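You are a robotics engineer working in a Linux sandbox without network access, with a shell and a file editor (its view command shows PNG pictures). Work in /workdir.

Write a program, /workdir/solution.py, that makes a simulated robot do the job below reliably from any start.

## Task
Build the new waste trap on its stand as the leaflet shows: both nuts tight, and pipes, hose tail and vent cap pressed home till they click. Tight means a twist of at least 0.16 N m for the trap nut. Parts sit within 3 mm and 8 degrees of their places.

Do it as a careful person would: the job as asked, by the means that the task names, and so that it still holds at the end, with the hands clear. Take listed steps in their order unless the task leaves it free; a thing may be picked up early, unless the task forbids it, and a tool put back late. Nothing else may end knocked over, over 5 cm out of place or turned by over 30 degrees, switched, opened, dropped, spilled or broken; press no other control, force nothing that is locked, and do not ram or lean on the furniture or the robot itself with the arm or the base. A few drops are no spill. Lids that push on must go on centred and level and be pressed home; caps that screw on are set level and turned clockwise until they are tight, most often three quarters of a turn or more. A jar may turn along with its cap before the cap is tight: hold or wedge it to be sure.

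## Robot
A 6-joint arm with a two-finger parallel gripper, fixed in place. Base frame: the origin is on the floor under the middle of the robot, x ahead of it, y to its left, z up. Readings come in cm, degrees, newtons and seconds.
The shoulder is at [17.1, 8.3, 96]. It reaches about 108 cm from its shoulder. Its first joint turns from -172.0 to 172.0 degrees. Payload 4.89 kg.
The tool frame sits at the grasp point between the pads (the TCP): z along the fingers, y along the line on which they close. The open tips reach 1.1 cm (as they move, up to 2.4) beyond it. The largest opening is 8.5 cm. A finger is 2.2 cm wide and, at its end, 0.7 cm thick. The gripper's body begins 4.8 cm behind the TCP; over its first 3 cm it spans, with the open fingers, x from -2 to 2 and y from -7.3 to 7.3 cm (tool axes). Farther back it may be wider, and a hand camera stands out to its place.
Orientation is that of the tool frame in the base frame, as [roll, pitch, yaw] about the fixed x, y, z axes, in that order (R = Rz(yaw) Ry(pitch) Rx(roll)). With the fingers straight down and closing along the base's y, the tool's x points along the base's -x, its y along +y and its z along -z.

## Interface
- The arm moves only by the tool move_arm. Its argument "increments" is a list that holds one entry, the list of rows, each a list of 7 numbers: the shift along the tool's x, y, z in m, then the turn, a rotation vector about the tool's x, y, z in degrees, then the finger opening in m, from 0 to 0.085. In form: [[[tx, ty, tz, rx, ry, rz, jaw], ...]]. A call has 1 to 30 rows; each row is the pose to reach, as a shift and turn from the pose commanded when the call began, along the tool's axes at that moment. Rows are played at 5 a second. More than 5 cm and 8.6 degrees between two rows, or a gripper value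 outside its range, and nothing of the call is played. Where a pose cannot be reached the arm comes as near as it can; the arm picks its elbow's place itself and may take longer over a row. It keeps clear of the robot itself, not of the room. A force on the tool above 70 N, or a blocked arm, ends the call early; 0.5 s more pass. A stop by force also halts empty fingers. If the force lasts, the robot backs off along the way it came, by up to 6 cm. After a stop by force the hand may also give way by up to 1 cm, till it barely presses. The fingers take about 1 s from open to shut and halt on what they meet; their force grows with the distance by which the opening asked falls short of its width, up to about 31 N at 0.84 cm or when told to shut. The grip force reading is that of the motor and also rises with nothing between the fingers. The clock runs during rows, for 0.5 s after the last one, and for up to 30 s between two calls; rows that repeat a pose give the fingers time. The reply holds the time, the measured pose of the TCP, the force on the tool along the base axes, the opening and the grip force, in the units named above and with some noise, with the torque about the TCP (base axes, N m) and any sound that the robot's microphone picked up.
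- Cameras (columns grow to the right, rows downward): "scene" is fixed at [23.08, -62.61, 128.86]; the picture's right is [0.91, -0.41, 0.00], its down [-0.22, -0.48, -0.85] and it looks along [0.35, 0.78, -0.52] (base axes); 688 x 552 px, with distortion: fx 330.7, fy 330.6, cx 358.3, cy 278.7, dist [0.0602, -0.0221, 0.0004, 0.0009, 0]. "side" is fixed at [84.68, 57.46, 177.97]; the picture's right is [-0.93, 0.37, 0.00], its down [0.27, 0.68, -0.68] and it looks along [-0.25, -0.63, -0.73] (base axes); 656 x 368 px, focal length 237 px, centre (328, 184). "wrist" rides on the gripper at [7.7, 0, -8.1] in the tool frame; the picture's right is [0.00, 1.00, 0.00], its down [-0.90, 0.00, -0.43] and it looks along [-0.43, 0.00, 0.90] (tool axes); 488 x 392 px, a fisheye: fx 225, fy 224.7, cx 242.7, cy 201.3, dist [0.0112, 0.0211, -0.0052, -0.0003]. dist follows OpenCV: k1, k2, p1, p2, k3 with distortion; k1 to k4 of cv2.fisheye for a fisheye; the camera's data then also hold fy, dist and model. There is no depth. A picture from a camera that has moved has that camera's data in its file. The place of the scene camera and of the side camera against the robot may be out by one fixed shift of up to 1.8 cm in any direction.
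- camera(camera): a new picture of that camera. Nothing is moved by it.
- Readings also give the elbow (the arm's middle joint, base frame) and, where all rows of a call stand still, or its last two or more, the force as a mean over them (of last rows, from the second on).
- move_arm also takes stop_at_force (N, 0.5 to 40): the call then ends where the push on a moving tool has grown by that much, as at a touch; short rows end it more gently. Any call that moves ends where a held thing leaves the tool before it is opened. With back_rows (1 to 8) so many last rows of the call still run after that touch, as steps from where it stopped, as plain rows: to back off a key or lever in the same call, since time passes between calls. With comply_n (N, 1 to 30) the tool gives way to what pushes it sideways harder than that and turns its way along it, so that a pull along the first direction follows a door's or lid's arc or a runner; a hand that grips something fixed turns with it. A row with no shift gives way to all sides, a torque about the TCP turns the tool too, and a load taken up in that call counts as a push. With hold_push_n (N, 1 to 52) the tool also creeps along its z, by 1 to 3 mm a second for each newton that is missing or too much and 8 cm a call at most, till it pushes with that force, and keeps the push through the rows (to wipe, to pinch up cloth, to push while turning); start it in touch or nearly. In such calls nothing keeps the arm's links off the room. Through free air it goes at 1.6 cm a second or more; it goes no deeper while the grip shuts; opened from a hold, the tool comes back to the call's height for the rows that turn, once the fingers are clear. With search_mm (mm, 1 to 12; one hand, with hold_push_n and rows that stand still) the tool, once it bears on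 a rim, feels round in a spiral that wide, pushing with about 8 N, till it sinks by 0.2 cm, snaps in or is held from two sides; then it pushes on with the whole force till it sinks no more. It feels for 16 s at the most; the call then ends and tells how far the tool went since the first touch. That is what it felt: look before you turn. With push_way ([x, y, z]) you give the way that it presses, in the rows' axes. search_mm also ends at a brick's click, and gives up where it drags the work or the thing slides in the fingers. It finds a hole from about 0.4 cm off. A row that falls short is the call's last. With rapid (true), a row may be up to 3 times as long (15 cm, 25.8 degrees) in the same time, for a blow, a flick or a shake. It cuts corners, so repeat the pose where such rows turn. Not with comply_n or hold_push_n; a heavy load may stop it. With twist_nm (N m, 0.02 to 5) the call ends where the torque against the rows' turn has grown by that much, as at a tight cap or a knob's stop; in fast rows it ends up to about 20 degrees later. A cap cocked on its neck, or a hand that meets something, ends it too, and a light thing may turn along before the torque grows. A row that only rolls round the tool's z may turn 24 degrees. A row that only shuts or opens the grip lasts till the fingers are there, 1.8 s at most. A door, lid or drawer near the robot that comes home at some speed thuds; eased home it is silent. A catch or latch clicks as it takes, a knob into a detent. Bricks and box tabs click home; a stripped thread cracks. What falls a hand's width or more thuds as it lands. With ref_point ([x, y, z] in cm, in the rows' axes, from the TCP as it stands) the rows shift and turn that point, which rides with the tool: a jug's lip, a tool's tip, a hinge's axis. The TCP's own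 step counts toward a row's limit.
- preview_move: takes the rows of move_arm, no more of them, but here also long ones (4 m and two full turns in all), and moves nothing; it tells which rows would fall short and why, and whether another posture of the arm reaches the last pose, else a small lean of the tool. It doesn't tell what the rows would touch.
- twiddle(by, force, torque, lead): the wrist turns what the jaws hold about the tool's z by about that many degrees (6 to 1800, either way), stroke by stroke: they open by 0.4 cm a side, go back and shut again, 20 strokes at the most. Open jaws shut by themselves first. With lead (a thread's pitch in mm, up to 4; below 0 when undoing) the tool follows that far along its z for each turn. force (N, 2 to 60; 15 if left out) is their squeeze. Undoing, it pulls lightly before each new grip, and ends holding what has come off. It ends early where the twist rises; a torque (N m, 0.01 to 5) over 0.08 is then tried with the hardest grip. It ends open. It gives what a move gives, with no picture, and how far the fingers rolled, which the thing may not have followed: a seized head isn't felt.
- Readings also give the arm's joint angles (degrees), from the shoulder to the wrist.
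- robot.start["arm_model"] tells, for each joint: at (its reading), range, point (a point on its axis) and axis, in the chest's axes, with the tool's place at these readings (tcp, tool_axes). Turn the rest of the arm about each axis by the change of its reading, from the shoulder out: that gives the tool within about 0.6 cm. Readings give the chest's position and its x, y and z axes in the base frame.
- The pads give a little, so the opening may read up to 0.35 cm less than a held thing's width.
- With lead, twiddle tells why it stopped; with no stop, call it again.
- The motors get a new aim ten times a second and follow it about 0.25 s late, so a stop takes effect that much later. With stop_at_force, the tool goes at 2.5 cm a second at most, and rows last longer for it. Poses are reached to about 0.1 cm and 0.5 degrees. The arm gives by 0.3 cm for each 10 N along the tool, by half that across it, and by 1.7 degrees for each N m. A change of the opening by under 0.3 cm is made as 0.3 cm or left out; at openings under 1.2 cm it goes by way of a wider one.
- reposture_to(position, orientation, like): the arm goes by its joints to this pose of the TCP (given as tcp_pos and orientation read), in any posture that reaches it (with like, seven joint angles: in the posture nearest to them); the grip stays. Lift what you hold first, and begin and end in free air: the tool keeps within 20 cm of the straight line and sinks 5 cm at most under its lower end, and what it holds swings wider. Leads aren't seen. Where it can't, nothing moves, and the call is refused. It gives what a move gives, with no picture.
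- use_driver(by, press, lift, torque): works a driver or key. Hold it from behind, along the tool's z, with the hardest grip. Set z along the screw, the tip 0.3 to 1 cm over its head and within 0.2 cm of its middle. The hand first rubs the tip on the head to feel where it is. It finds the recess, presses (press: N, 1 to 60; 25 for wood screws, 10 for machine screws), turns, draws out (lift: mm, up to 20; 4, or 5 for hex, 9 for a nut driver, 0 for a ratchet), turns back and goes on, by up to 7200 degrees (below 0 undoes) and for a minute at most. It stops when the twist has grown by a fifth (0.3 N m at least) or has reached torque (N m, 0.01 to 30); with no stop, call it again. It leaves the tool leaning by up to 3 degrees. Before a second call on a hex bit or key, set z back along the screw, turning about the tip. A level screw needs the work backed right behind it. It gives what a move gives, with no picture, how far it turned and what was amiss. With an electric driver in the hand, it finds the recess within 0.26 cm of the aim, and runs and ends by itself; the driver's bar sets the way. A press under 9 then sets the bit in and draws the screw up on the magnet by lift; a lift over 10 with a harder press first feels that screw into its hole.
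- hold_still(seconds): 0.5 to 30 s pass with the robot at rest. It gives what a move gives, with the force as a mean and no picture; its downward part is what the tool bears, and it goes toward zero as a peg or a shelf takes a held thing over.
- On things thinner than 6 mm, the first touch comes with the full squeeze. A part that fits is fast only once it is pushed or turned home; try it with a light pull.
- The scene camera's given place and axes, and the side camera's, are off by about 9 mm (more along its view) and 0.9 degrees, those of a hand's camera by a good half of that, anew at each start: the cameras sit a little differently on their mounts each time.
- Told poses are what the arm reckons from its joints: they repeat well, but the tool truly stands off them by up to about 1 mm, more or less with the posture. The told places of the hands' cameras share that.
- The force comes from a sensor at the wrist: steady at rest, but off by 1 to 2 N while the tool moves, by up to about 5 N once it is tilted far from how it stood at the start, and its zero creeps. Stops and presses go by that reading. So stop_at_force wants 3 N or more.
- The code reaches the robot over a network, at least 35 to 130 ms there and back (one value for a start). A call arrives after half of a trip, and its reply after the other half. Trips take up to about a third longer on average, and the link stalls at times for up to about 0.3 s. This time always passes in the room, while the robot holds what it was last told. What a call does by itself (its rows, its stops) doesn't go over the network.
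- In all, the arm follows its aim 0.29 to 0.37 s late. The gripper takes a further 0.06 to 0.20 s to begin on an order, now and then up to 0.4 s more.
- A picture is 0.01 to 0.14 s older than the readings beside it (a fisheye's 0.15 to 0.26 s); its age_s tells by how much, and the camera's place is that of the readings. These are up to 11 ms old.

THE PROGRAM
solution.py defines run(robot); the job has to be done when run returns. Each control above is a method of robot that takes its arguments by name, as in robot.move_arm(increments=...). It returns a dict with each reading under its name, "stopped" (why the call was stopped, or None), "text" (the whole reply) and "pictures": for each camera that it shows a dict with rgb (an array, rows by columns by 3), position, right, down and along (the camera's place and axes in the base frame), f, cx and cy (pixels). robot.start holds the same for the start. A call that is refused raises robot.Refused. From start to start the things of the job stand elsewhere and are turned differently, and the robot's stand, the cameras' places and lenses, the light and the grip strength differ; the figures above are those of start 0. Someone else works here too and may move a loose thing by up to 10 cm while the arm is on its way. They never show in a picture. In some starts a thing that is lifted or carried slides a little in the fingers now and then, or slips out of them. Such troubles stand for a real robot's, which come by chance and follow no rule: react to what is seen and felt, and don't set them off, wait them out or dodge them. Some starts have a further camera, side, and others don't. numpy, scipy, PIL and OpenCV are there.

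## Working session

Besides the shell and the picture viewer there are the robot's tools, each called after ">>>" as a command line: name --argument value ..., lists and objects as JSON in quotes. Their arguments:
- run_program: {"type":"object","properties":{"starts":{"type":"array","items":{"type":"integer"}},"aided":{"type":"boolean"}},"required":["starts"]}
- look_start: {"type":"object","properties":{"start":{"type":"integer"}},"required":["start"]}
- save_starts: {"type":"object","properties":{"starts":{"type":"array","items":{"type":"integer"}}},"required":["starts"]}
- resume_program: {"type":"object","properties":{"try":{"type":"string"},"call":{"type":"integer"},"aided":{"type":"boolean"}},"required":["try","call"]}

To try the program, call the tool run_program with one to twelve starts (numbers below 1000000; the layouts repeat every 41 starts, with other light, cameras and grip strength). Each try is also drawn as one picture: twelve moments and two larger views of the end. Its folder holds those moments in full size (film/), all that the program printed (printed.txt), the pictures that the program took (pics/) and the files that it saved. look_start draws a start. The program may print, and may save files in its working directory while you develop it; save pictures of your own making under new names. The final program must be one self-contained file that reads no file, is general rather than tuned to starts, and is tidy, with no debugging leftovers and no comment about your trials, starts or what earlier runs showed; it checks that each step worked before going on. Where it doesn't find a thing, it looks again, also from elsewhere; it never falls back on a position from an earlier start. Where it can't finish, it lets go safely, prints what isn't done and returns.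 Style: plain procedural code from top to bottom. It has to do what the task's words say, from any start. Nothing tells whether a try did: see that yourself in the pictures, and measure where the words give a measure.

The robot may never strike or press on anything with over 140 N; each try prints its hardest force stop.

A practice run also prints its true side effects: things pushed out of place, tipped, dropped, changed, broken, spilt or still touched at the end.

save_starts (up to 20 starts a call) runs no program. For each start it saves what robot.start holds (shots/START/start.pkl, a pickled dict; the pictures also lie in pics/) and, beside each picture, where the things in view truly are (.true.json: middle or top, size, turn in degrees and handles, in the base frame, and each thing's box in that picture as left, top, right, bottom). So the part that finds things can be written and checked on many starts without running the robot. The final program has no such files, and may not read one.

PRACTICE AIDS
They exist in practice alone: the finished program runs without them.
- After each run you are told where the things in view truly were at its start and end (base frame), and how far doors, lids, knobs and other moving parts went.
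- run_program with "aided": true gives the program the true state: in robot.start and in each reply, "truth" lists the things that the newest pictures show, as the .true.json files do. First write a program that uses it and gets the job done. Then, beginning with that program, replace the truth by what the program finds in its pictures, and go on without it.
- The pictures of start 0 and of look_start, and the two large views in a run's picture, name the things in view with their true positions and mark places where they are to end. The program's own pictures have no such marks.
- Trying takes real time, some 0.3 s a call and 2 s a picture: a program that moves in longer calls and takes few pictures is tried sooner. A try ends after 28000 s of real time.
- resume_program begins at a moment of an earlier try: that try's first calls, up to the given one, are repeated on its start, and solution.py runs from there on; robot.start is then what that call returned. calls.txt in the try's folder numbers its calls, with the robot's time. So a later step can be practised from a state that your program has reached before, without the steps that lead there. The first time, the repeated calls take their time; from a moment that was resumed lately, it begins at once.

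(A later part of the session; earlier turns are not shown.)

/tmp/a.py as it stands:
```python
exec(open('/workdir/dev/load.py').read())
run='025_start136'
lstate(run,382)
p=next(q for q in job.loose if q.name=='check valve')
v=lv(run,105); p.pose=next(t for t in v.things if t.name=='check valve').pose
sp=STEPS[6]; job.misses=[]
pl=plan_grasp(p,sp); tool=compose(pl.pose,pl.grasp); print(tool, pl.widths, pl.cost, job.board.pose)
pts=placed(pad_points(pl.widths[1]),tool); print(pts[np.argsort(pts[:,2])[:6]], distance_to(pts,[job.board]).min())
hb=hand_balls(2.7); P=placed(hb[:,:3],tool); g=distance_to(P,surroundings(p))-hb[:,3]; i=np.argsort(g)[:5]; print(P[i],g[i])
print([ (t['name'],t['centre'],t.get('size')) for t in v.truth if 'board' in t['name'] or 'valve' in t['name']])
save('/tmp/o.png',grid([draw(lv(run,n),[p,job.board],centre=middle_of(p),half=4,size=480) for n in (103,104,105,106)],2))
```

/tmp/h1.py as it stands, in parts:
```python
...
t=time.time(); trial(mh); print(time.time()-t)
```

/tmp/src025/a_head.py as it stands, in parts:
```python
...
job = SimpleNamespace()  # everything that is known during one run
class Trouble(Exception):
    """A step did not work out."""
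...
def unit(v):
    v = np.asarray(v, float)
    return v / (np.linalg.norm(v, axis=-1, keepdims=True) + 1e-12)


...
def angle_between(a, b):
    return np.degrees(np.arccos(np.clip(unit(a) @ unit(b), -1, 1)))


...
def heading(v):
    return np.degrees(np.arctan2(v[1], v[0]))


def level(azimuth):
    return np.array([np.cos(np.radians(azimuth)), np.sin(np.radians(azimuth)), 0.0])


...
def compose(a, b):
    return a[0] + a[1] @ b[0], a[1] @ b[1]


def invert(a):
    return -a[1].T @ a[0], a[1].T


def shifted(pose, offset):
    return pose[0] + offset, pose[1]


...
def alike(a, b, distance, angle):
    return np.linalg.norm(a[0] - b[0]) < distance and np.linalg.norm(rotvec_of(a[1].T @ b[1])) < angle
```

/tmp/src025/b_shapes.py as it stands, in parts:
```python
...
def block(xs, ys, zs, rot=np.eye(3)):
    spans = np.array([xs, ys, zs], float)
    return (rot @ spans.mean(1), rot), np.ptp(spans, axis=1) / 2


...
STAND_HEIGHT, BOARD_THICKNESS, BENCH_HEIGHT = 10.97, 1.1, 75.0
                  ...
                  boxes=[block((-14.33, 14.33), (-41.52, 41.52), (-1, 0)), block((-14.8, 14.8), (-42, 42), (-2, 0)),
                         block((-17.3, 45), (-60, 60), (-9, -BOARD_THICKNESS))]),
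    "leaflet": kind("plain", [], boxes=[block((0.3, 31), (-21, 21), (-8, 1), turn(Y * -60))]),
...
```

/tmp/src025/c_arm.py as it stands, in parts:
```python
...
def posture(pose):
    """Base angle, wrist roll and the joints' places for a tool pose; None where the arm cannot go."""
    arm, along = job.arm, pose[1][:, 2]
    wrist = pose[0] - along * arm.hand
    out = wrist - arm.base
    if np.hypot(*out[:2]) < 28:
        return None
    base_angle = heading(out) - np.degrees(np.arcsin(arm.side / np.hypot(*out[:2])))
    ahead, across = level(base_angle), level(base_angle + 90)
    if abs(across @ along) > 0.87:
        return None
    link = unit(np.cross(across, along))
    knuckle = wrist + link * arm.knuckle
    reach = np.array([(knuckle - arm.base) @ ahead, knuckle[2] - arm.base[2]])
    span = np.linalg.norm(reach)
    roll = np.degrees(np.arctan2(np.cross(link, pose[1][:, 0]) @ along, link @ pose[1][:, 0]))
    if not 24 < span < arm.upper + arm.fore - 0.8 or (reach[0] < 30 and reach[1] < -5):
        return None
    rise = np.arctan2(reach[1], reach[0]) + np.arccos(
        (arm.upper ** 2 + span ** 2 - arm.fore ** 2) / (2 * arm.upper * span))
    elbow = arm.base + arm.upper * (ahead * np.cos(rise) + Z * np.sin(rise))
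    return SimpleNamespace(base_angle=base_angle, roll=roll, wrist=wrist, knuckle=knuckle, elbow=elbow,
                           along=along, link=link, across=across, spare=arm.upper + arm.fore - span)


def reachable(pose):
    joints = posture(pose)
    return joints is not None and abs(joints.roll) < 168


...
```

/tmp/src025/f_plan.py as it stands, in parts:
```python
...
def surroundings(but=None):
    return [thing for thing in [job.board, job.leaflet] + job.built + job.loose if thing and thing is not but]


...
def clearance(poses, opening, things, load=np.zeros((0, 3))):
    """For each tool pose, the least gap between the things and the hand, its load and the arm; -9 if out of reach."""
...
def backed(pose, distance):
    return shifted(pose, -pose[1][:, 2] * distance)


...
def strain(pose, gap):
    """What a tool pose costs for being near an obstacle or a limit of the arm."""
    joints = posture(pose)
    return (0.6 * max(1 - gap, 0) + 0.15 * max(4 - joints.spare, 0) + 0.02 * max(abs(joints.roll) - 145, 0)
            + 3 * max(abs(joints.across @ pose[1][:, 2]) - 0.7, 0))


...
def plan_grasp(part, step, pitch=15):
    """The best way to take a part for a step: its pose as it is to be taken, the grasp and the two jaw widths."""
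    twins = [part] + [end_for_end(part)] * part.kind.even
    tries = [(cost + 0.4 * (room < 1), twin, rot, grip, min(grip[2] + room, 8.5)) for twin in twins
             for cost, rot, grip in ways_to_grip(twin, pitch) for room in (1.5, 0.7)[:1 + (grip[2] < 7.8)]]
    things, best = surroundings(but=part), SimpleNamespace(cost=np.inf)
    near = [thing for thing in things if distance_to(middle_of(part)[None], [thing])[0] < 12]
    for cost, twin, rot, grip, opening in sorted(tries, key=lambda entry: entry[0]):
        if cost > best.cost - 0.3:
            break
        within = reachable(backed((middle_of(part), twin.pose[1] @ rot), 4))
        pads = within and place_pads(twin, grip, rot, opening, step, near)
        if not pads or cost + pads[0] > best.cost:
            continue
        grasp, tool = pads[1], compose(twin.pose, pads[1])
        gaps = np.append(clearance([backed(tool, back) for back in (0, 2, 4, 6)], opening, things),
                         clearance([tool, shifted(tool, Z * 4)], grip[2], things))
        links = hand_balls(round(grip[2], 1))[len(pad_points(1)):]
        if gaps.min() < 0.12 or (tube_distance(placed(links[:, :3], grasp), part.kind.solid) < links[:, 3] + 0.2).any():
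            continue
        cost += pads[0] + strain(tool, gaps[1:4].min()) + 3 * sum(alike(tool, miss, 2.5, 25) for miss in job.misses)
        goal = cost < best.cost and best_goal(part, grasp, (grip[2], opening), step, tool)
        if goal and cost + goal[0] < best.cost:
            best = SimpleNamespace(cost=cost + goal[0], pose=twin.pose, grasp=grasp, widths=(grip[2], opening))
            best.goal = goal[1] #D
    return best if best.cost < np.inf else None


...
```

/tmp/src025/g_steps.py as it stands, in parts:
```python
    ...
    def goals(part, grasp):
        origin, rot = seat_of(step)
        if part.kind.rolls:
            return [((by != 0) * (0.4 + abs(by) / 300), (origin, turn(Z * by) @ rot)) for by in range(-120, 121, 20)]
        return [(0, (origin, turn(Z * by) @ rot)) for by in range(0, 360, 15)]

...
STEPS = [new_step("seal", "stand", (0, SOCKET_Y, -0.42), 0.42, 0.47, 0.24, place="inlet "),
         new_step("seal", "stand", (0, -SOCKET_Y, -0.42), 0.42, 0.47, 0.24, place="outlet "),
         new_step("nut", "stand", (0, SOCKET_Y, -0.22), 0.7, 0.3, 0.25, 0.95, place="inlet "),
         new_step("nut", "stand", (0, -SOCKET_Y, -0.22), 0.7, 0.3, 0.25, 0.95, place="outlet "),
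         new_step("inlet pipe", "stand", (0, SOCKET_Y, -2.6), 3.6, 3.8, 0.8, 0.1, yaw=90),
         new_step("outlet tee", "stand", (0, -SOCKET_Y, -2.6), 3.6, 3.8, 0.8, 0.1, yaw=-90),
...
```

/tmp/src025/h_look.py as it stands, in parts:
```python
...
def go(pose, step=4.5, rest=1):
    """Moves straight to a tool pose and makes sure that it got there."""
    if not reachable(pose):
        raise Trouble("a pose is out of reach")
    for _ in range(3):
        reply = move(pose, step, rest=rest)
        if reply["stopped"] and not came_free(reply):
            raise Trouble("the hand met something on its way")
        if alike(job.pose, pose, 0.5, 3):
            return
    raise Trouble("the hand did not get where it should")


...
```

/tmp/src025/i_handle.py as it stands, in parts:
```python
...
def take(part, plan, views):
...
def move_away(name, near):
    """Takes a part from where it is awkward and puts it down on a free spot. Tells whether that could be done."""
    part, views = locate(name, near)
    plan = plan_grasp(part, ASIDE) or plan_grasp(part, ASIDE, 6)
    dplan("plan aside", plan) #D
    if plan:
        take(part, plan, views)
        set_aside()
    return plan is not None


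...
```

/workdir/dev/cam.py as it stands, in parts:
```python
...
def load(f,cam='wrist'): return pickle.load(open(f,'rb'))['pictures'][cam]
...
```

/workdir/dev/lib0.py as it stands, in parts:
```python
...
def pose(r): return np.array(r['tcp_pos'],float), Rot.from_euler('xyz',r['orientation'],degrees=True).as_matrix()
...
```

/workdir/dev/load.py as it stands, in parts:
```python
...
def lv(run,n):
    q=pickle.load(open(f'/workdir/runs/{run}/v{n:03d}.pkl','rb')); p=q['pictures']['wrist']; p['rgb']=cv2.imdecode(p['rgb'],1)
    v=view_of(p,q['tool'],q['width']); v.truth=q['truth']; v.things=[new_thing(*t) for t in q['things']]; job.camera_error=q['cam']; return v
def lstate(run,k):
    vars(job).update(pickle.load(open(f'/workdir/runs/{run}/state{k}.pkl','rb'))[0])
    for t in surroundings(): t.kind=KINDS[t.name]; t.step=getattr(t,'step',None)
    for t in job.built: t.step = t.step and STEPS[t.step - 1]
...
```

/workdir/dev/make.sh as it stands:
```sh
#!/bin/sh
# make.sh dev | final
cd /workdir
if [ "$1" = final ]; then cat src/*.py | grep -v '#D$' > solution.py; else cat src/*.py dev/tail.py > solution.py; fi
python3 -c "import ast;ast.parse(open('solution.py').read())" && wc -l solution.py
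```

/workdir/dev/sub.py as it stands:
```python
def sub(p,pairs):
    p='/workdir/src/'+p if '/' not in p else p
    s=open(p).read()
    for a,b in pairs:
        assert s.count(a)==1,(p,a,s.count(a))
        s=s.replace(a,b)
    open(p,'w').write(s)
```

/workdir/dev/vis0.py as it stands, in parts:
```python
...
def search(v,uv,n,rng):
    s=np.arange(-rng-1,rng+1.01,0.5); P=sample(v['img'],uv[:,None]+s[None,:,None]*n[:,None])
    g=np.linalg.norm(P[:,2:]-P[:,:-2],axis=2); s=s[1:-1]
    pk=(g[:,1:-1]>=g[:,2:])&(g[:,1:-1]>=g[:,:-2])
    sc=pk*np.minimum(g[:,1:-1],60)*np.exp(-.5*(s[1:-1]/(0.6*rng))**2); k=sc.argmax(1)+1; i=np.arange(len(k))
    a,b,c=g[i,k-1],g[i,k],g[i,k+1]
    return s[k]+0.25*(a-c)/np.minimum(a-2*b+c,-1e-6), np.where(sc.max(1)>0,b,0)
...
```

View /tmp/o.png

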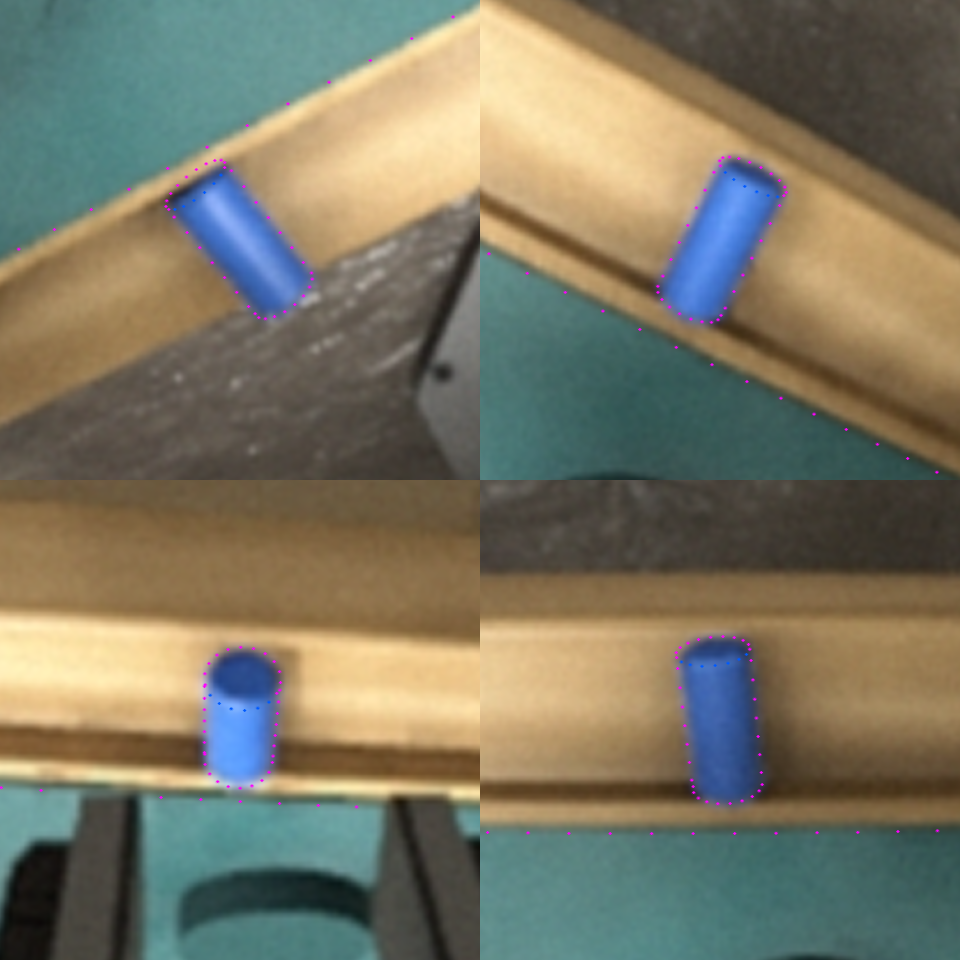

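```bash
cd /workdir && cat src/e_find.py; python3 - <<'E'
import json,glob
print(json.load(open('/workdir/shots/13/pics/000_scene.true.json')) if glob.glob('/workdir/shots/13/pics/000_scene.true.json') else glob.glob('/workdir/shots/13/*'))
E
```

```text
# ---------------------------------------------------------------- finding things by their colour and outline

FAINTEST = {"red": 0.03, "blue": 0.04, "yellow": 0.08, "plain": 0.15}


def chroma(view):
    """Redness and blueness against green, and the brightness, all as logarithms."""
    logs = np.log(cv2.GaussianBlur(view.rgb, (0, 0), 0.6) + 8)
    return logs[..., 0] - logs[..., 1], logs[..., 2] - logs[..., 1], logs[..., 1]


def flat_grid(centre, half_x, half_y, cell):
    xs, ys = (np.arange(-round(half / cell), round(half / cell) + 1) * cell for half in (half_x, half_y))
    return centre + xs[:, None, None] * X + ys[None, :, None] * Y


def picture_area(view, corners):
    """The pixels inside a flat figure with these corners."""
    rim = np.linspace(corners, np.roll(corners, -1, 0), 24, axis=1).reshape(-1, 3)
    return cv2.fillPoly(np.zeros(view.rgb.shape[:2], np.uint8), [project(view, rim).round().astype(np.int32)], 1)


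def colour_signs(view):
    """For each colour of part a picture that is 1 where it shows, -1 where it does not and 0 where one can't tell."""
    if view.signs is None:
        red, blue, light = chroma(view)
        clear = hand_range(view) > 100
        board, table = (picture_area(view, top_corners(job.board, index)) for index in (0, 2))
        on_board, near_board = (how(board, np.ones((5, 5))) > 0 for how in (cv2.erode, cv2.dilate))
        areas = on_board & clear, (table > 0) & ~near_board & clear
        teal, wood = job.tints = [np.median([red[area], blue[area]], 1) if area.sum() > 4000 else last
                                  for area, last in zip(areas, job.tints)]
        off_teal, bluish = red - teal[0], blue - teal[1]
        bare = np.where(on_board, off_teal / 0.15, np.where(near_board, (0.5 * off_teal + 0.86 * bluish) / 0.1,
                                                           (blue - min(wood[1], -0.3)) / 0.18))
        vivid = {"red": np.minimum(off_teal - 0.6, off_teal + bluish - 0.52) * 8, "blue": (bluish - 0.14) * 10,
                 "yellow": np.where(on_board, -0.18 - bluish, -0.36 - blue - 1.6 * np.maximum(red, 0)) * 8}
        signs = {**vivid, "plain": np.minimum((bare - 1) * 2, -np.max(list(vivid.values()), 0))}
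        trust = clear * table * np.where(~on_board & (light > 5.54), 0.3, 1)
        view.signs = {colour: (np.clip(sign, -1, 1) * trust).astype(np.float32) for colour, sign in signs.items()}
    return view.signs


def covered(view, things, whole_plate=True):
    """The pixels that the things fill. Bright patches on the stand's plate, but for its labels, may be left out."""
    mask = np.zeros(view.rgb.shape[:2], np.uint8)
    for thing in things:
        if thing.name == "leaflet":
            mask |= picture_area(view, top_corners(thing))
        if thing.name == "stand":
            plate, light = picture_area(view, top_corners(thing)), view.rgb.max(2)
            mask |= plate if whole_plate or not plate.any() else plate & (light < 1.4 * np.median(light[plate > 0]))
            mask |= picture_area(view, top_corners(thing, 2))
        for row in tubes_at(thing.kind.solid, thing.pose) if thing.name != "board" else ():
            ring = row[:3] + spokes(row[3:6], 20) * row[7]
            outline = project(view, np.vstack([ring, ring + row[3:6] * row[8]])).round().astype(np.int32)
            cv2.fillConvexPoly(mask, cv2.convexHull(outline), 1)
    return cv2.dilate(mask, np.ones((3, 3))) > 0


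def fused(views, signs, points):
    """What the pictures together say of each point, from -1 to 1."""
    said = np.array([sample(sign, project(view, points)) for view, sign in zip(views, signs)])
    return said.sum(0) / np.maximum(np.abs(said).sum(0), 1)


def match_rectangle(views, signs, grid, xs, ys, yaws, open_back=False):
    """The pose on the grid of the rectangle that best fills what the signs show, and how well, up to 1."""
    evidence, cell = fused(views, signs, grid).astype(np.float32), grid[1, 0, 0] - grid[0, 0, 0]
    radius, best = np.hypot(max(np.abs(xs)), max(np.abs(ys))) + 2, (-1, None)
    for yaw in yaws:
        local = flat_grid(np.zeros(3), radius, radius, cell) @ turn(Z * yaw)
        beyond = box_distance(local, block(xs, ys, (-99, 99)))
        inside = (beyond <= 0) & (beyond > -2)
        rim = (beyond > 0) & (beyond < 2) & ~(open_back & (local[..., 0] > xs[1]))
        stencil = (inside / inside.sum() - rim / rim.sum()).astype(np.float32) / 2
        scores = cv2.filter2D(evidence, -1, stencil, borderType=cv2.BORDER_CONSTANT)
        if scores.max() > best[0]:
            best = scores.max(), (grid.reshape(-1, 3)[scores.argmax()], turn(Z * yaw))
    return best


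def find_board(views):
    signs = [((hand_range(view) > 100) * np.where((red < -0.13) & (blue > red), 1, -1)).astype(np.float32)
             for view in views for red, blue, _ in [chroma(view)]]
    half = KINDS["board"].boxes[0][1]
    score, pose = match_rectangle(views, signs, flat_grid(np.array([70, 0, BENCH_HEIGHT]), 45, 80, 1),
                                  (-half[0], half[0]), (-half[1], half[1]), range(-45, 46, 3))
    return new_thing("board", pose) if score > 0.38 - 0.04 * len(views) else None


def find_stand(views):
    pose, half = KINDS["stand"].boxes[0]
    grid = flat_grid(job.board.pose[0] + Z * 2 * half[2], 24, 44, 0.4)
    signs = [colour_signs(view)["plain"] for view in views]
    score, (spot, rot) = match_rectangle(views, signs, grid, (-half[0], half[0]), (-half[1], half[1]),
                                         heading(job.board.pose[1][:, 0]) + np.arange(-60, 61, 3))
    return new_thing("stand", (spot - Z * (pose[0][2] + half[2]), rot)) if score > 0.4 else None


def find_leaflet(views):
    """The leaflet is found by its foot, which stands on the table behind the board."""
    grid = flat_grid(placed(np.array([26, 0, -BOARD_THICKNESS]), job.board.pose), 14, 50, 0.4)
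    signs = [colour_signs(view)["plain"] * ~covered(view, [job.stand]) for view in views]
    score, pose = match_rectangle(views, signs, grid, (0, 2), (-21, 21),
                                  heading(job.board.pose[1][:, 0]) + np.arange(-30, 31, 1.5), open_back=True)
    return new_thing("leaflet", pose) if score > 0.3 else None


def floor_under(points):
    """Heights of the table, the board, its fixtures or the stand's plate under the points."""
    heights = job.board.pose[0][2] + np.array([3.4, 1.3, 1, 0.8, 0, -BOARD_THICKNESS])
    probes = points[:, None] * [1, 1, 0] + Z * (heights[:, None] - 0.1)
    inside = distance_to(probes, [job.board, job.stand]) < 0
    return np.where(inside, heights, heights[-1]).max(1)


@functools.lru_cache
def rest_shapes(name, every_way):
    """The turns in which a part can rest; for each, the height of its middle and its points; and a cell size."""
    shape, turns = KINDS[name], []
    for tilt in np.arange(0, 181, 22.5) if every_way else shape.tilts:
        lying = tilt not in (0, 180)
        rolls = (range(0, 360, 30) if every_way else shape.rolls) if shape.rolls and lying else [0]
        yaws = range(0, 360, 20 if every_way else 12) if shape.rolls or lying else [0]
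        turns += [turn(Z * yaw) @ turn(Y * tilt) @ turn(Z * roll) for yaw in yaws for roll in rolls]
    turns, cell = np.array(turns), 0.16 + shape.size / 42
    heights = -((shape.points - shape.middle) @ turns[:, 2].T).min(0)
    points = skin(shape.solid, cell * 0.75, cell * 0.3) - shape.middle
    return turns, heights, (points @ turns.transpose(0, 2, 1)).astype(np.float32), cell


def outline_scores(clouds, cell, spot, span, slack, views, signs):
    """For each cloud of points and each shift on a grid about the spot: the area of the right colour that its
    outline covers in the pictures, less that of the wrong colour. Also the sum of the two, and the grid."""
    size, scores, areas = round(span / cell), 0, 0
    grid = flat_grid(spot, (size + round(slack / cell)) * cell, (size + round(slack / cell)) * cell, cell)
    for view, sign in zip(views, signs):
        eye = (camera_of(view)[0] - spot).astype(np.float32)
        flat = eye[:2] + (clouds[..., :2] - eye[:2]) * (eye[2] / (eye[2] - clouds[..., 2:]))
        cells = np.clip(flat / cell + size + 0.5, 0, 2 * size).astype(np.int32)
        stencils = np.zeros((len(clouds), (2 * size + 1) ** 2), np.float32)
        np.put_along_axis(stencils, cells[..., 0] * (2 * size + 1) + cells[..., 1], unit(eye)[2] * cell ** 2, axis=1)
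        windows = np.lib.stride_tricks.sliding_window_view(sample(sign, project(view, grid)), [2 * size + 1] * 2)
        windows = windows.reshape(-1, stencils.shape[1]).T
        scores, areas = scores + stencils @ windows, areas + stencils @ np.abs(windows)
    return scores / len(views), areas / len(views), grid[size:-size, size:-size].reshape(-1, 3)


def best_views(views, signs, spot, count=5):
    """Which of the pictures show the spot best."""
    patch = flat_grid(spot, 2, 2, 0.5)
    merits = np.array([np.abs(sample(sign, project(view, patch))).mean() * unit(eye)[2] / np.linalg.norm(eye)
                       for view, sign in zip(views, signs) for eye in [camera_of(view)[0] - spot]])
    return [k for k in np.argsort(-merits)[:count] if merits[k] >= 0.25 * merits.max()]


def guesses_at(name, spot, views, signs, every_way):
    """The few unlike poses of a part near the spot that best match the colours, each with its score."""
    shape, ranked, kept = KINDS[name], [], []
    turns, heights, clouds, cell = rest_shapes(name, every_way)
    signs = [np.maximum(sign, -0.35) for sign in signs] if shape.shiny else signs
    for floor in set(floor_under(spot + 1.3 * np.array([X, Y, -X, -Y]))):
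        lifts = (floor + heights - spot[2])[:, None] * Z
        scores, areas, spots = outline_scores(clouds + lifts[:, None].astype(np.float32), cell, spot,
                                              0.55 * shape.size + 1, 0.25 * shape.size + 1, views, signs)
        best = scores.argmax(1)
        ranked += zip(scores.max(1), areas[np.arange(len(best)), best], spots[best] + lifts, turns)
    ranked.sort(key=lambda entry: -entry[0])
    telling = [0, 2] if shape.rolls else [2]
    for score, area, middle, rot in ranked:
        if score <= max(0.5 * ranked[0][0], 0.15 * area):
            continue
        part = new_thing(name, (middle - rot @ shape.middle, rot))
        part.score, part.fill = score, score / area
        rivals = [other.pose[1] for other in kept if rests_flat(other) == rests_flat(part)]
        if len(rivals) < 4 and all((rot * rival).sum(0)[telling].min() < 0.85 for rival in rivals):
            kept.append(part)
    return kept


def rests_flat(part):
    """Whether a part stands bolt upright or, having no branch, lies level."""
    return abs(part.pose[1][2, 2]) > 0.99995 or (abs(part.pose[1][2, 2]) < 0.002 and not part.kind.rolls)


def laid_flat(part):
    """A copy of a part that stands or lies flat on what is under it."""
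    axis = part.pose[1][:, 2]
    righting = swing(axis, axis * (Z if abs(axis[2]) > 0.7 else X + Y))
    pose = nudged(part.pose, [0, 0, 0, *np.radians(righting)], middle_of(part))
    points = placed(part.kind.points, pose)
    return new_thing(part.name, shifted(pose, Z * (floor_under(middle_of(part)[None])[0] - points[:, 2].min())))


def reaches_for(thing, views, span):
    """Ever shorter distances in pixels to look for a thing's edges, the first worth about span cm."""
    scale = np.mean([view.focal[0] / np.linalg.norm(view.told[0] - middle_of(thing)) for view in views])
    return [reach for reach in (20, 14, 10, 6, 4) if reach <= span * scale] + [3, 2, 1.5]


def match(part, views, others, leeway=(0.3, 0.3, 0.3, 8, 8, 8), span=0.5, frame=None):
    """Fits a part to the pictures and rates it."""
    fit([([part], leeway)], views, reaches_for(part, views, span), others, frame=frame)
    part.share, part.seen, merit = agreement(part, views, others)
    part.merit = merit / len(views)
    return part


def rating(part):
    """How sure one can be of a part that has been matched: good from about 0.8 on."""
    return (part.share + part.merit / 250) * (part.merit > 6)


def settle(part, views, others):
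    """Fits and rates a part that has to be at rest. One that rests flat stays so."""
    leeway = (0.6, 0.6, 1e-4, 1e-3, 1e-3, 12) if rests_flat(part) else (0.6, 0.6, 0.6, 12, 12, 12)
    match(part, views, others, leeway, 0.9)
    points = placed(part.kind.points, part.pose)
    gaps = distance_to(points, others)
    footing = cv2.convexHull(points[gaps < gaps.min() + 0.2, :2].astype(np.float32))
    steady = cv2.pointPolygonTest(footing, tuple(middle_of(part)[:2]), True) > -0.3
    part.merit *= (1.3 if rests_flat(part) else 1) * (1 if steady else 0.7) * np.clip(2 - abs(gaps.min()) / 0.35, 0, 1)
    return part


def jostled(part, shift, tilt):
    """Copies of a part, as it is and shifted or tilted a little in each direction."""
    changes = [np.zeros(6)] + [[*(side * shift * axis), 0, 0, 0] for axis in (X, Y, Z) for side in (1, -1) if shift]
    changes += [[0, 0, 0, *np.radians(tilt * level(azimuth))] for azimuth in range(0, 360, 60) if tilt]
    return [new_thing(part.name, nudged(part.pose, change, middle_of(part))) for change in changes]


def best_of(guesses, rate, views, others):
    return max((rate(part, views, others) for part in guesses), key=lambda part: part.merit)


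def hollow_on_top(cap, views):
    """Whether the open end of a standing vent cap points up; that end is dark inside its rim."""
    axis = cap.pose[1][:, 2] * np.sign(cap.pose[1][2, 2])
    rings = [middle_of(cap) + axis * 1.5 + spokes(axis, 24) * radius for radius in (1.15, 1.58)]
    inside, rim = np.array([[np.median(sample(view.rgb, project(view, ring))) for view in views] for ring in rings])
    return np.median(inside / (rim + 1)) < 0.75


def resettle(part, views, others):
    """The pose near the known one in which a part most likely rests."""
    guesses = [new_thing(part.name, part.pose)] + [end_for_end(part)] * (part.name in ("nut", "vent cap"))
    best = best_of(guesses, settle, views, others)
    if best.share < 0.75:
        best = best_of(jostled(best, 0, 20), settle, views, others)
    if not rests_flat(best):
        best = max(best, settle(laid_flat(best), views, others), key=lambda guess: guess.merit)
    upright = best.pose[1][2, 2]
    if part.name == "vent cap" and abs(upright) > 0.8 and hollow_on_top(best, views) == (upright > 0):
        best.pose = end_for_end(best).pose
    return best


def colour_strength(views, signs, grid):
    """How strongly the pictures agree that something of the colour stands at each point of the grid."""
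    return np.max([cv2.GaussianBlur(np.maximum(fused(views, signs, grid + Z * z) - 0.2, 0), (0, 0), 3)
                   for z in (-1.3, 0, 1.3)], 0)


def cluttered(grid):
    """Where on the grid the first look over the bench showed something other than the parts."""
    views, marks = job.bare_bench, np.zeros(grid.shape[:2], np.uint8)
    for colour, least in FAINTEST.items() if views else ():
        marks |= colour_strength(views, [view.signs[colour] for view in views], grid) > least
    return cv2.dilate(marks, np.ones((11, 11))) > 0


def find_parts(names, views, known, centre, half_x, half_y):
    """Those of the named parts that the pictures show in an area, apart from the known things. Parts are first
    looked for as they rest on a flat top, then in every way, but not where there has always been something else."""
    found, wanted = [], list(names)
    grid = flat_grid(centre * [1, 1, 0] + Z * (job.board.pose[0][2] + 1.3), half_x, half_y, 0.3)
    clutter = cluttered(grid)
    for every_way, (colour, least) in itertools.product((False, True), FAINTEST.items()):
        untried = ~(clutter & every_way)
        hidden = [covered(view, known + found, not every_way) for view in views if wanted]
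        while any(KINDS[name].colour == colour for name in wanted):
            signs = [np.where(mask, 0, colour_signs(view)[colour]) for view, mask in zip(views, hidden)]
            strength = colour_strength(views, signs, grid) * untried
            if strength.max() < least:
                break
            spot = grid.reshape(-1, 3)[strength.argmax()]
            untried &= np.linalg.norm(grid - spot, axis=2) > 2.5
            near, near_signs = zip(*[(views[k], signs[k]) for k in best_views(views, signs, spot)])
            guesses = [guess for name in sorted(set(wanted)) if KINDS[name].colour == colour
                       for wide in {False, every_way} for guess in guesses_at(name, spot, near, near_signs, wide)]
            guesses = [part for part in guesses if part.score > 0.45 * max(guess.score for guess in guesses)]
            if not guesses:
                continue
            part = best_of(guesses, settle, near, known + found)
            filled = part.fill > 0.5
            if part.share < 0.8 and part.merit > 3 * (not every_way):
                part = best_of(jostled(part, 0.6 * every_way, 22), settle, near, known + found)
            in_clutter = clutter.flat[np.linalg.norm(grid - middle_of(part), axis=2).argmin()]
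            sure, likely = rating(part) > 0.77 and filled, rating(part) and part.share > 0.52 and not in_clutter
            if sure or (likely and every_way):
                found.append(part)
                wanted.remove(part.name)
                hidden = [mask | covered(view, [part]) for view, mask in zip(views, hidden)]
    return found
{'time_s': 0.0, 'things': [{'name': 'red seal', 'centre': [73.1, 15.6, 76.5], 'size': [4.4, 4.4, 0.9], 'yaw': -90.0, 'tilt': 0, 'foot_top_z': [76.1, 77.0], 'box': [254, 314, 274, 332]}, {'name': 'red seal', 'centre': [73.1, 6.4, 76.5], 'size': [4.4, 4.4, 0.9], 'yaw': -90.0, 'tilt': 0, 'foot_top_z': [76.1, 77.0], 'box': [272, 284, 291, 301]}, {'name': 'waste gasket', 'centre': [73.1, 34.5, 76.5], 'size': [5.2, 5.2, 0.8], 'yaw': -90.0, 'tilt': 0, 'foot_top_z': [76.1, 76.9], 'box': [204, 390, 234, 418]}, {'name': 'waste bowl', 'centre': [88.5, 44.6, 77.5], 'size': [8.0, 8.0, 4.6], 'yaw': -90.0, 'tilt': 1, 'foot_top_z': [75.0, 79.9], 'box': [78, 406, 130, 456]}, {'name': 'basket strainer', 'centre': [73.1, 44.8, 77.0], 'size': [5.1, 5.1, 3.8], 'yaw': -144.0, 'tilt': 0, 'foot_top_z': [75.1, 78.9], 'box': [171, 445, 205, 480]}, {'name': 'blue check valve', 'centre': [66.4, 14.0, 74.6], 'size': [1.2, 1.2, 2.7], 'yaw': 97.0, 'tilt': 90, 'foot_top_z': [73.9, 75.3], 'box': [289, 326, 302, 332]}, {'name': 'yellow vent float', 'centre': [96.6, -18.6, 76.3], 'size': [2.0, 2.0, 2.4], 'yaw': 163.0, 'tilt': 0, 'foot_top_z': [75.1, 77.5], 'box': [241, 206, 250, 215]}, {'name': 'trap nut', 'centre': [68.4, 22.9, 76.1], 'size': [5.7, 5.7, 2.1], 'yaw': 14.0, 'tilt': 0, 'foot_top_z': [75.1, 77.2], 'box': [253, 343, 283, 373]}, {'name': 'trap nut', 'centre': [80.6, -9.8, 76.1], 'size': [5.7, 5.7, 2.1], 'yaw': -117.0, 'tilt': 0, 'foot_top_z': [75.1, 77.2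], 'box': [271, 233, 293, 252]}, {'name': 'inlet pipe', 'centre': [92.2, 35.5, 77.3], 'size': [9.9, 5.2, 8.6], 'yaw': 152.0, 'tilt': 71, 'foot_top_z': [71.7, 82.9], 'box': [101, 368, 161, 407]}, {'name': 'hose tail', 'centre': [90.9, -23.0, 76.6], 'size': [2.9, 2.9, 5.0], 'yaw': -153.0, 'tilt': 90, 'foot_top_z': [74.7, 78.4], 'box': [263, 197, 274, 213]}, {'name': 'outlet tee', 'centre': [82.3, -25.9, 77.1], 'size': [7.3, 4.2, 10.6], 'yaw': -108.0, 'tilt': 90, 'foot_top_z': [74.9, 79.4], 'box': [278, 193, 315, 216]}, {'name': 'vent cap', 'centre': [70.2, -1.6, 76.6], 'size': [3.5, 3.5, 3.1], 'yaw': 94.0, 'tilt': 0, 'foot_top_z': [75.1, 78.2], 'box': [297, 263, 312, 280]}]}
```

```bash
cd /workdir && python3 - <<'E'
exec(open('/workdir/dev/sub.py').read())
sub('b_shapes.py',[("""block((-17.3, 45), (-60, 60), (-9, -BOARD_THICKNESS))]),""","""block((-17.3, 45), (-60, 60), (-9, -BOARD_THICKNESS)),
                         block((-19, 0), (-62, 62), (-9, -BOARD_THICKNESS))]),""")])
sub('f_plan.py',[("""        cost += pads[0] + strain(tool, gaps[1:4].min()) + 3 * sum(alike(tool, miss, 2.5, 25) for miss in job.misses)
""","""        cost += pads[0] + strain(tool, gaps[1:4].min())
        cost += 3 * sum(alike(tool, miss, *limits) for miss in job.misses for limits in ((2.5, 25), (1, 8)))
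""")])
sub('i_handle.py',[("""        if plan:
            return take(part, plan, views)
        spot""","""        if plan and plan.cost < 15:
            return take(part, plan, views)
        spot""")])
E
python3 /tmp/a.py | head -4; for r in 133 148 113; do echo == $r; python3 dev/tr.py 025_start$r 7; done
```

```text
(array([64.07, 13.73, 76.7 ]), array([[-0.7 , -0.11,  0.7 ],
       [-0.08,  0.99,  0.08],
       [-0.71,  0.  , -0.71]])) (1.2, 2.7) 3.314999989640121 (array([82.6 , 11.07, 75.1 ]), array([[ 1., -0., -0.],
       [ 0.,  1., -0.],
== 133
 640 v86 built .75 135.00 [68.05 .98 85.94] -.03
 640 v86 aim [-.05 -.03 -. ] [ .06 -.09 4.33]
 640 v86 peck [. . .]
 650 v86 > row 5: FORCEo [69.12 -3.61 95.38] [.3 .4 2.8]
 650 v86 short [-.05 -.03 .18] [.3 .4 2.8]
 652 v86 short [-.04 -.04 .17] [-.2 . 10.2]
 652 v87 held [-.07 .04 -.05] [-.19 -.63 -.33] sh .88 n 38 ERR [-.05 . .09] tilt 0 yaw -88.0
 655 v87 TROUBLE a pose is out of reach

== 148
 394 v55 ===== inlet pipe call 202 real 837
 404 v57 review inlet pipe [71.21 18.31 76.76] tilt 84.3 sh .89 n 339 m 102 ERR [ .11 -.09 -.04] tilt 85 yaw 50.0
 404 v57 plan 2.91 lean 9/75 (5.20 6.70) tcp [-.23 -1.15 8.16] cam el 59
 412 v58 before grasp .90 140
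 412 v58 final inlet pipe [71.19 18.31 76.8 ] tilt 84.5 sh .91 n 477 m 103 ERR [ .09 -.09 . ] tilt 85 yaw 50.0
 418 v58 grip inlet pipe 5.20 5.07
 420 v59 held [-. .03 -.02] [-.3 -.33 .41] sh .98 n 99 ERR [ .07 -.09 -.03] tilt 85 yaw 50.0
 420 v59 TROUBLE the inlet pipe lies in the fingers in a way that does not suit its place

 1018 v152 off [-. .05 -.01] .27
 1018 v152 ===== bowl call 538 real 1925
 1028 v154 review bowl [91.66 29.53 76.36] tilt 59.9 sh .73 n 270 m 56 ERR [ .06 -.07 -.14] tilt 59 yaw 83.0
 1028 v154 plan 2.44 lean 13/60 (8.00 8.50) tcp [-.44 -.21 4.78] cam el -14
 1031 v155 before grasp .67 133
 1031 v155 final bowl [91.66 29.52 76.37] tilt 60.2 sh .73 n 379 m 65 ERR [ .06 -.08 -.13] tilt 59 yaw 83.0
 1036 v155 grip bowl 8.00 7.96
 1036 v155 TROUBLE a pose is out of reach

== 113
 882 v124 ===== vent cap call 445 real 1701
 891 v126 review vent cap [ 73.96 -34.86 76.52] tilt .0 sh .85 n 127 m 24 ERR [ .06 .04 -.08] tilt 0 yaw 165.0
 891 v126 plan .16 lean 0/0 (3.50 5.00) tcp [. . 3.43] cam el 46
 896 v127 before grasp .83 62
 896 v127 final vent cap [ 73.94 -34.86 76.52] tilt .0 sh .85 n 189 m 27 ERR [ .04 .04 -.08] tilt 0 yaw 165.0
 902 v127 grip vent cap 3.50 3.48
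 904 v127 > row 6: the held thing left the tool;  [ 73.93 -34.8 82.41] [-.6 .4 -1.1]
 905 v127 TROUBLE the vent cap slipped out of the fingers

 1020 v146 review gasket [53.11 24.46 76.38] tilt .5 sh .75 n 183 m 43 ERR [ .01 -.04 -.12] tilt 0 yaw -90.0
 1020 v146 plan 1.32 lean 1/0 (1.33 2.83) tcp [-1.76 .81 2.95] cam el 46
 1028 v147 before grasp .74 91
 1028 v147 final gasket [53.11 24.46 76.38] tilt .5 sh .74 n 274 m 43 ERR [ .01 -.04 -.12] tilt 0 yaw -90.0
 1034 v147 grip gasket 1.33 1.32
 1036 v148 held [ . -.01 -.01] [ .22 .12 -.02] sh .77 n 57 ERR [ .02 .02 -.15] tilt 0 yaw -92.0
 1040 v148 > row 6: the held thing left the tool;  heard: thud [ 66.42 6.29 103.96] [-.5 .3 -.6]
 1042 v148 TROUBLE the gasket slipped out of the fingers

 1119 v160 > row 7: FORCEo [66.89 7.39 95.3 ] [-1.5 .5 1.6]
 1119 v160 short [.08 .03 .2 ] [-1.5 .5 1.6]
 1120 v160 short [.09 .03 .05] [-2.7 1.4 11.8]
 1120 v161 held [-.03 -.07 -. ] [-.51 .57 -.68] sh .87 n 68 ERR [ .01 .05 -.06] tilt 180 yaw -81.0
 1135 v163 built .73 740.00 [68.12 1.04 85.95] -.02
 1135 v163 inspect gasket [68.59 5.4 92.22] tilt 1.3 sh .91 n 181 m 45 ERR [-.01 -. -.08] tilt 180 yaw -81.0
 1135 v163 off [ .47 -.22 .04] 1.29
 1135 v163 TROUBLE the gasket does not sit in its place
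```

```bash
cd /workdir && cat > /tmp/a.py <<'E'
exec(open('/workdir/dev/load.py').read())
def why(pose):
    arm, along = job.arm, pose[1][:, 2]
    wrist = pose[0] - along * arm.hand
    out = wrist - arm.base
    base_angle = heading(out) - np.degrees(np.arcsin(arm.side / np.hypot(*out[:2])))
    ahead, across = level(base_angle), level(base_angle + 90)
    link = unit(np.cross(across, along))
    knuckle = wrist + link * arm.knuckle
    reach = np.array([(knuckle - arm.base) @ ahead, knuckle[2] - arm.base[2]])
    roll = np.degrees(np.arctan2(np.cross(link, pose[1][:, 0]) @ along, link @ pose[1][:, 0]))
    print('r %.1f across %.3f reach %s spare %.1f roll %.0f lean %.0f'%(np.hypot(*out[:2]),across@along,reach,arm.upper+arm.fore-np.linalg.norm(reach),roll,angle_between(along,-Z)),reachable(pose))
import re
def st(run,call):
    lstate(run,call)
for run,n in (('025_start133',87),):
    lstate(run,min(int(re.search(r'state(\d+)',f).group(1)) for f in glob.glob(f'runs/{run}/state*'))); v=lv(run,n); why(v.tool); why(backed(v.tool,5))
run='025_start148'; lstate(run,538); v=lv(run,155); t=backed(v.tool,-6); why(v.tool); why(t); why(shifted(t,Z*4))
lstate(run,202); v=lv(run,59); job.pose=v.tool
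p=next(q for q in job.loose if q.name=='inlet pipe'); p.pose=next(t for t in v.things if t.name=='inlet pipe').pose
g=compose(invert(p.pose),v.tool); sp=STEPS[4]
for c,goal in sp.goals(p,g):
    tool=compose(goal,g); print('%.2f'%c, clearance([shifted(tool,Z*.8),backed(shifted(tool,Z*.8),5),shifted(tool,Z*4.6),shifted(tool,Z*7.6)],6.7,surroundings(p)),end=' '); why(tool)
E
python3 /tmp/a.py
```

```text
r 80.8 across -0.182 reach [72.76 23.12] spare 5.4 roll -10 lean 47 True
r 84.5 across -0.174 reach [76.45 26.54] spare 0.8 roll -10 lean 47 False
r 90.9 across 0.227 reach [79.88 11.33] spare 1.0 roll -3 lean 13 True
r 91.1 across 0.227 reach [80.14  5.45] spare 1.4 roll -2 lean 13 True
r 91.1 across 0.227 reach [80.14  9.45] spare 1.0 roll -2 lean 13 True
0.80 [-9. -9. -9. -9.] r 57.4 across 0.933 reach [48.57 -5.05] spare 32.9 roll 136 lean 75 False
0.73 [-9. -9. -9. -9.] r 65.5 across 0.961 reach [54.74  5.34] spare 26.7 roll 69 lean 75 False
0.67 [-9.    3.79 -9.   -9.  ] r 74.0 across 0.883 reach [67.26 10.21] spare 13.7 roll 30 lean 75 False
0.60 [1.57 4.51 5.35 8.34] r 81.9 across 0.735 reach [76.98 11.12] spare 3.9 roll 17 lean 75 True
0.53 [-9. -9. -9. -9.] r 88.5 across 0.538 reach [84.41 11.4 ] spare -3.5 roll 10 lean 75 False
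0.47 [-9. -9. -9. -9.] r 93.4 across 0.310 reach [89.67 11.5 ] spare -8.7 roll 5 lean 75 False
0.00 [-9. -9. -9. -9.] r 96.2 across 0.065 reach [92.66 11.54] spare -11.7 roll 1 lean 75 False
0.47 [-9. -9. -9. -9.] r 96.8 across -0.185 reach [93.26 11.53] spare -12.3 roll -3 lean 75 False
0.53 [-9. -9. -9. -9.] r 95.3 across -0.426 reach [91.44 11.46] spare -10.5 roll -8 lean 75 False
0.60 [-9. -9. -9. -9.] r 91.5 across -0.644 reach [87.17 11.29] spare -6.2 roll -13 lean 75 False
0.67 [-9. -9. -9. -9.] r 85.9 across -0.821 reach [80.31 10.79] spare 0.7 roll -23 lean 75 False
0.73 [-9. -9. -9. -9.] r 78.7 across -0.937 reach [70.13  8.6 ] spare 11.0 roll -46 lean 75 False
0.80 [-9. -9. -9. -9.] r 70.4 across -0.961 reach [59.72 -1.43] spare 22.0 roll -110 lean 75 False
```

```bash
cd /workdir && python3 - <<'E'
exec(open('/workdir/dev/sub.py').read())
sub('c_arm.py',[("arm.upper + arm.fore - 0.8 or","arm.upper + arm.fore - 0.2 or"),
("""def reachable(pose):
    joints = posture(pose)
    return joints is not None and abs(joints.roll) < 168
""","""def reachable(pose, spare=0.8):
    joints = posture(pose)
    return joints is not None and abs(joints.roll) < 168 and joints.spare > spare
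""")])
sub('h_look.py',[("""    if not reachable(pose):
        raise Trouble("a pose is out of reach")""","""    if not reachable(pose, 0):
        raise Trouble("a pose is out of reach")""")])
sub('f_plan.py',[("""    return (0.6 * max(1 - gap, 0) + 0.15 * max(4 - joints.spare, 0) + 0.02 * max(abs(joints.roll) - 145, 0)
            + 3 * max(abs(joints.across @ pose[1][:, 2]) - 0.7, 0))""","""    return (0.6 * max(1 - gap, 0) + 0.15 * max(4 - joints.spare, 0) + 1.5 * max(1.4 - joints.spare, 0)
            + 0.02 * max(abs(joints.roll) - 145, 0) + 3 * max(abs(joints.across @ pose[1][:, 2]) - 0.7, 0))""")])
E
grep -n "posture(" src/*.py | head -20; timeout 550 python3 /tmp/t3.py 13 1 24 2>&1 | cut -c1-400
```

```text
src/c_arm.py:17:def posture(pose):
src/c_arm.py:43:    joints = posture(pose)
src/c_arm.py:51:    joints = posture(pose)
src/f_plan.py:25:                                     arm_balls(posture(poses[k]))]) for k in within])
src/f_plan.py:151:    joints = posture(pose)
src/j_job.py:18:        free = gap > 0 and abs(posture(poses[-1]).roll - posture(tool).roll + sweep) < 90
src/j_job.py:45:    before, step = posture(job.pose).roll, 10 if options else 22
src/j_job.py:48:    return reply, posture(job.pose).roll - before
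13 x88 seal 1.6 0/0 | seal 1.6 0/0 | nut 0.2 0/0 | nut 0.2 0/0 | STRANDED [] t3 pipe 4.4 15/75 w3.8 | tee 1.9 45/45 | valv 3.3 44/45 | floa 0.9 15/15 | tail 2.7 21/75 | cap 0.2 0/0 | gask 1.3 0/0 | bowl 0.7 15/15 | stra 0.7 0/0 | t 23
1 x73 seal 1.6 0/0 | seal 1.6 0/0 | nut 0.4 4/15 | nut 0.4 8/15 | STRANDED [] t0 pipe 1.6 40/45 | tee 3.9 47/45 | valv 0.4 0/0 | floa 0.6 0/0 | tail 1.0 28/60 | cap 0.2 0/0 | gask 1.4 0/0 | bowl 0.7 0/0 | stra 0.5 0/0 | t 24
24 x83 seal 1.5 0/0 | seal 1.5 0/0 | nut 0.2 0/0 | nut 0.3 4/15 | STRANDED [] t3 pipe 4.7 31/75 | tee 4.6 33/75 | valv 3.0 2/60 | floa 0.7 0/0 | tail 1.1 45/45 | cap 0.2 5/0 | gask 1.4 0/0 | bowl 0.7 0/0 | stra 0.5 0/0 | t 27
```

```bash
cd /workdir && rm -f resume.pkl && sh dev/make.sh dev && cp -r src /tmp/src026 && df -h /workdir | tail -1
```

```text
1952 solution.py
/dev/vda        252G   11G   72G  13% /
```

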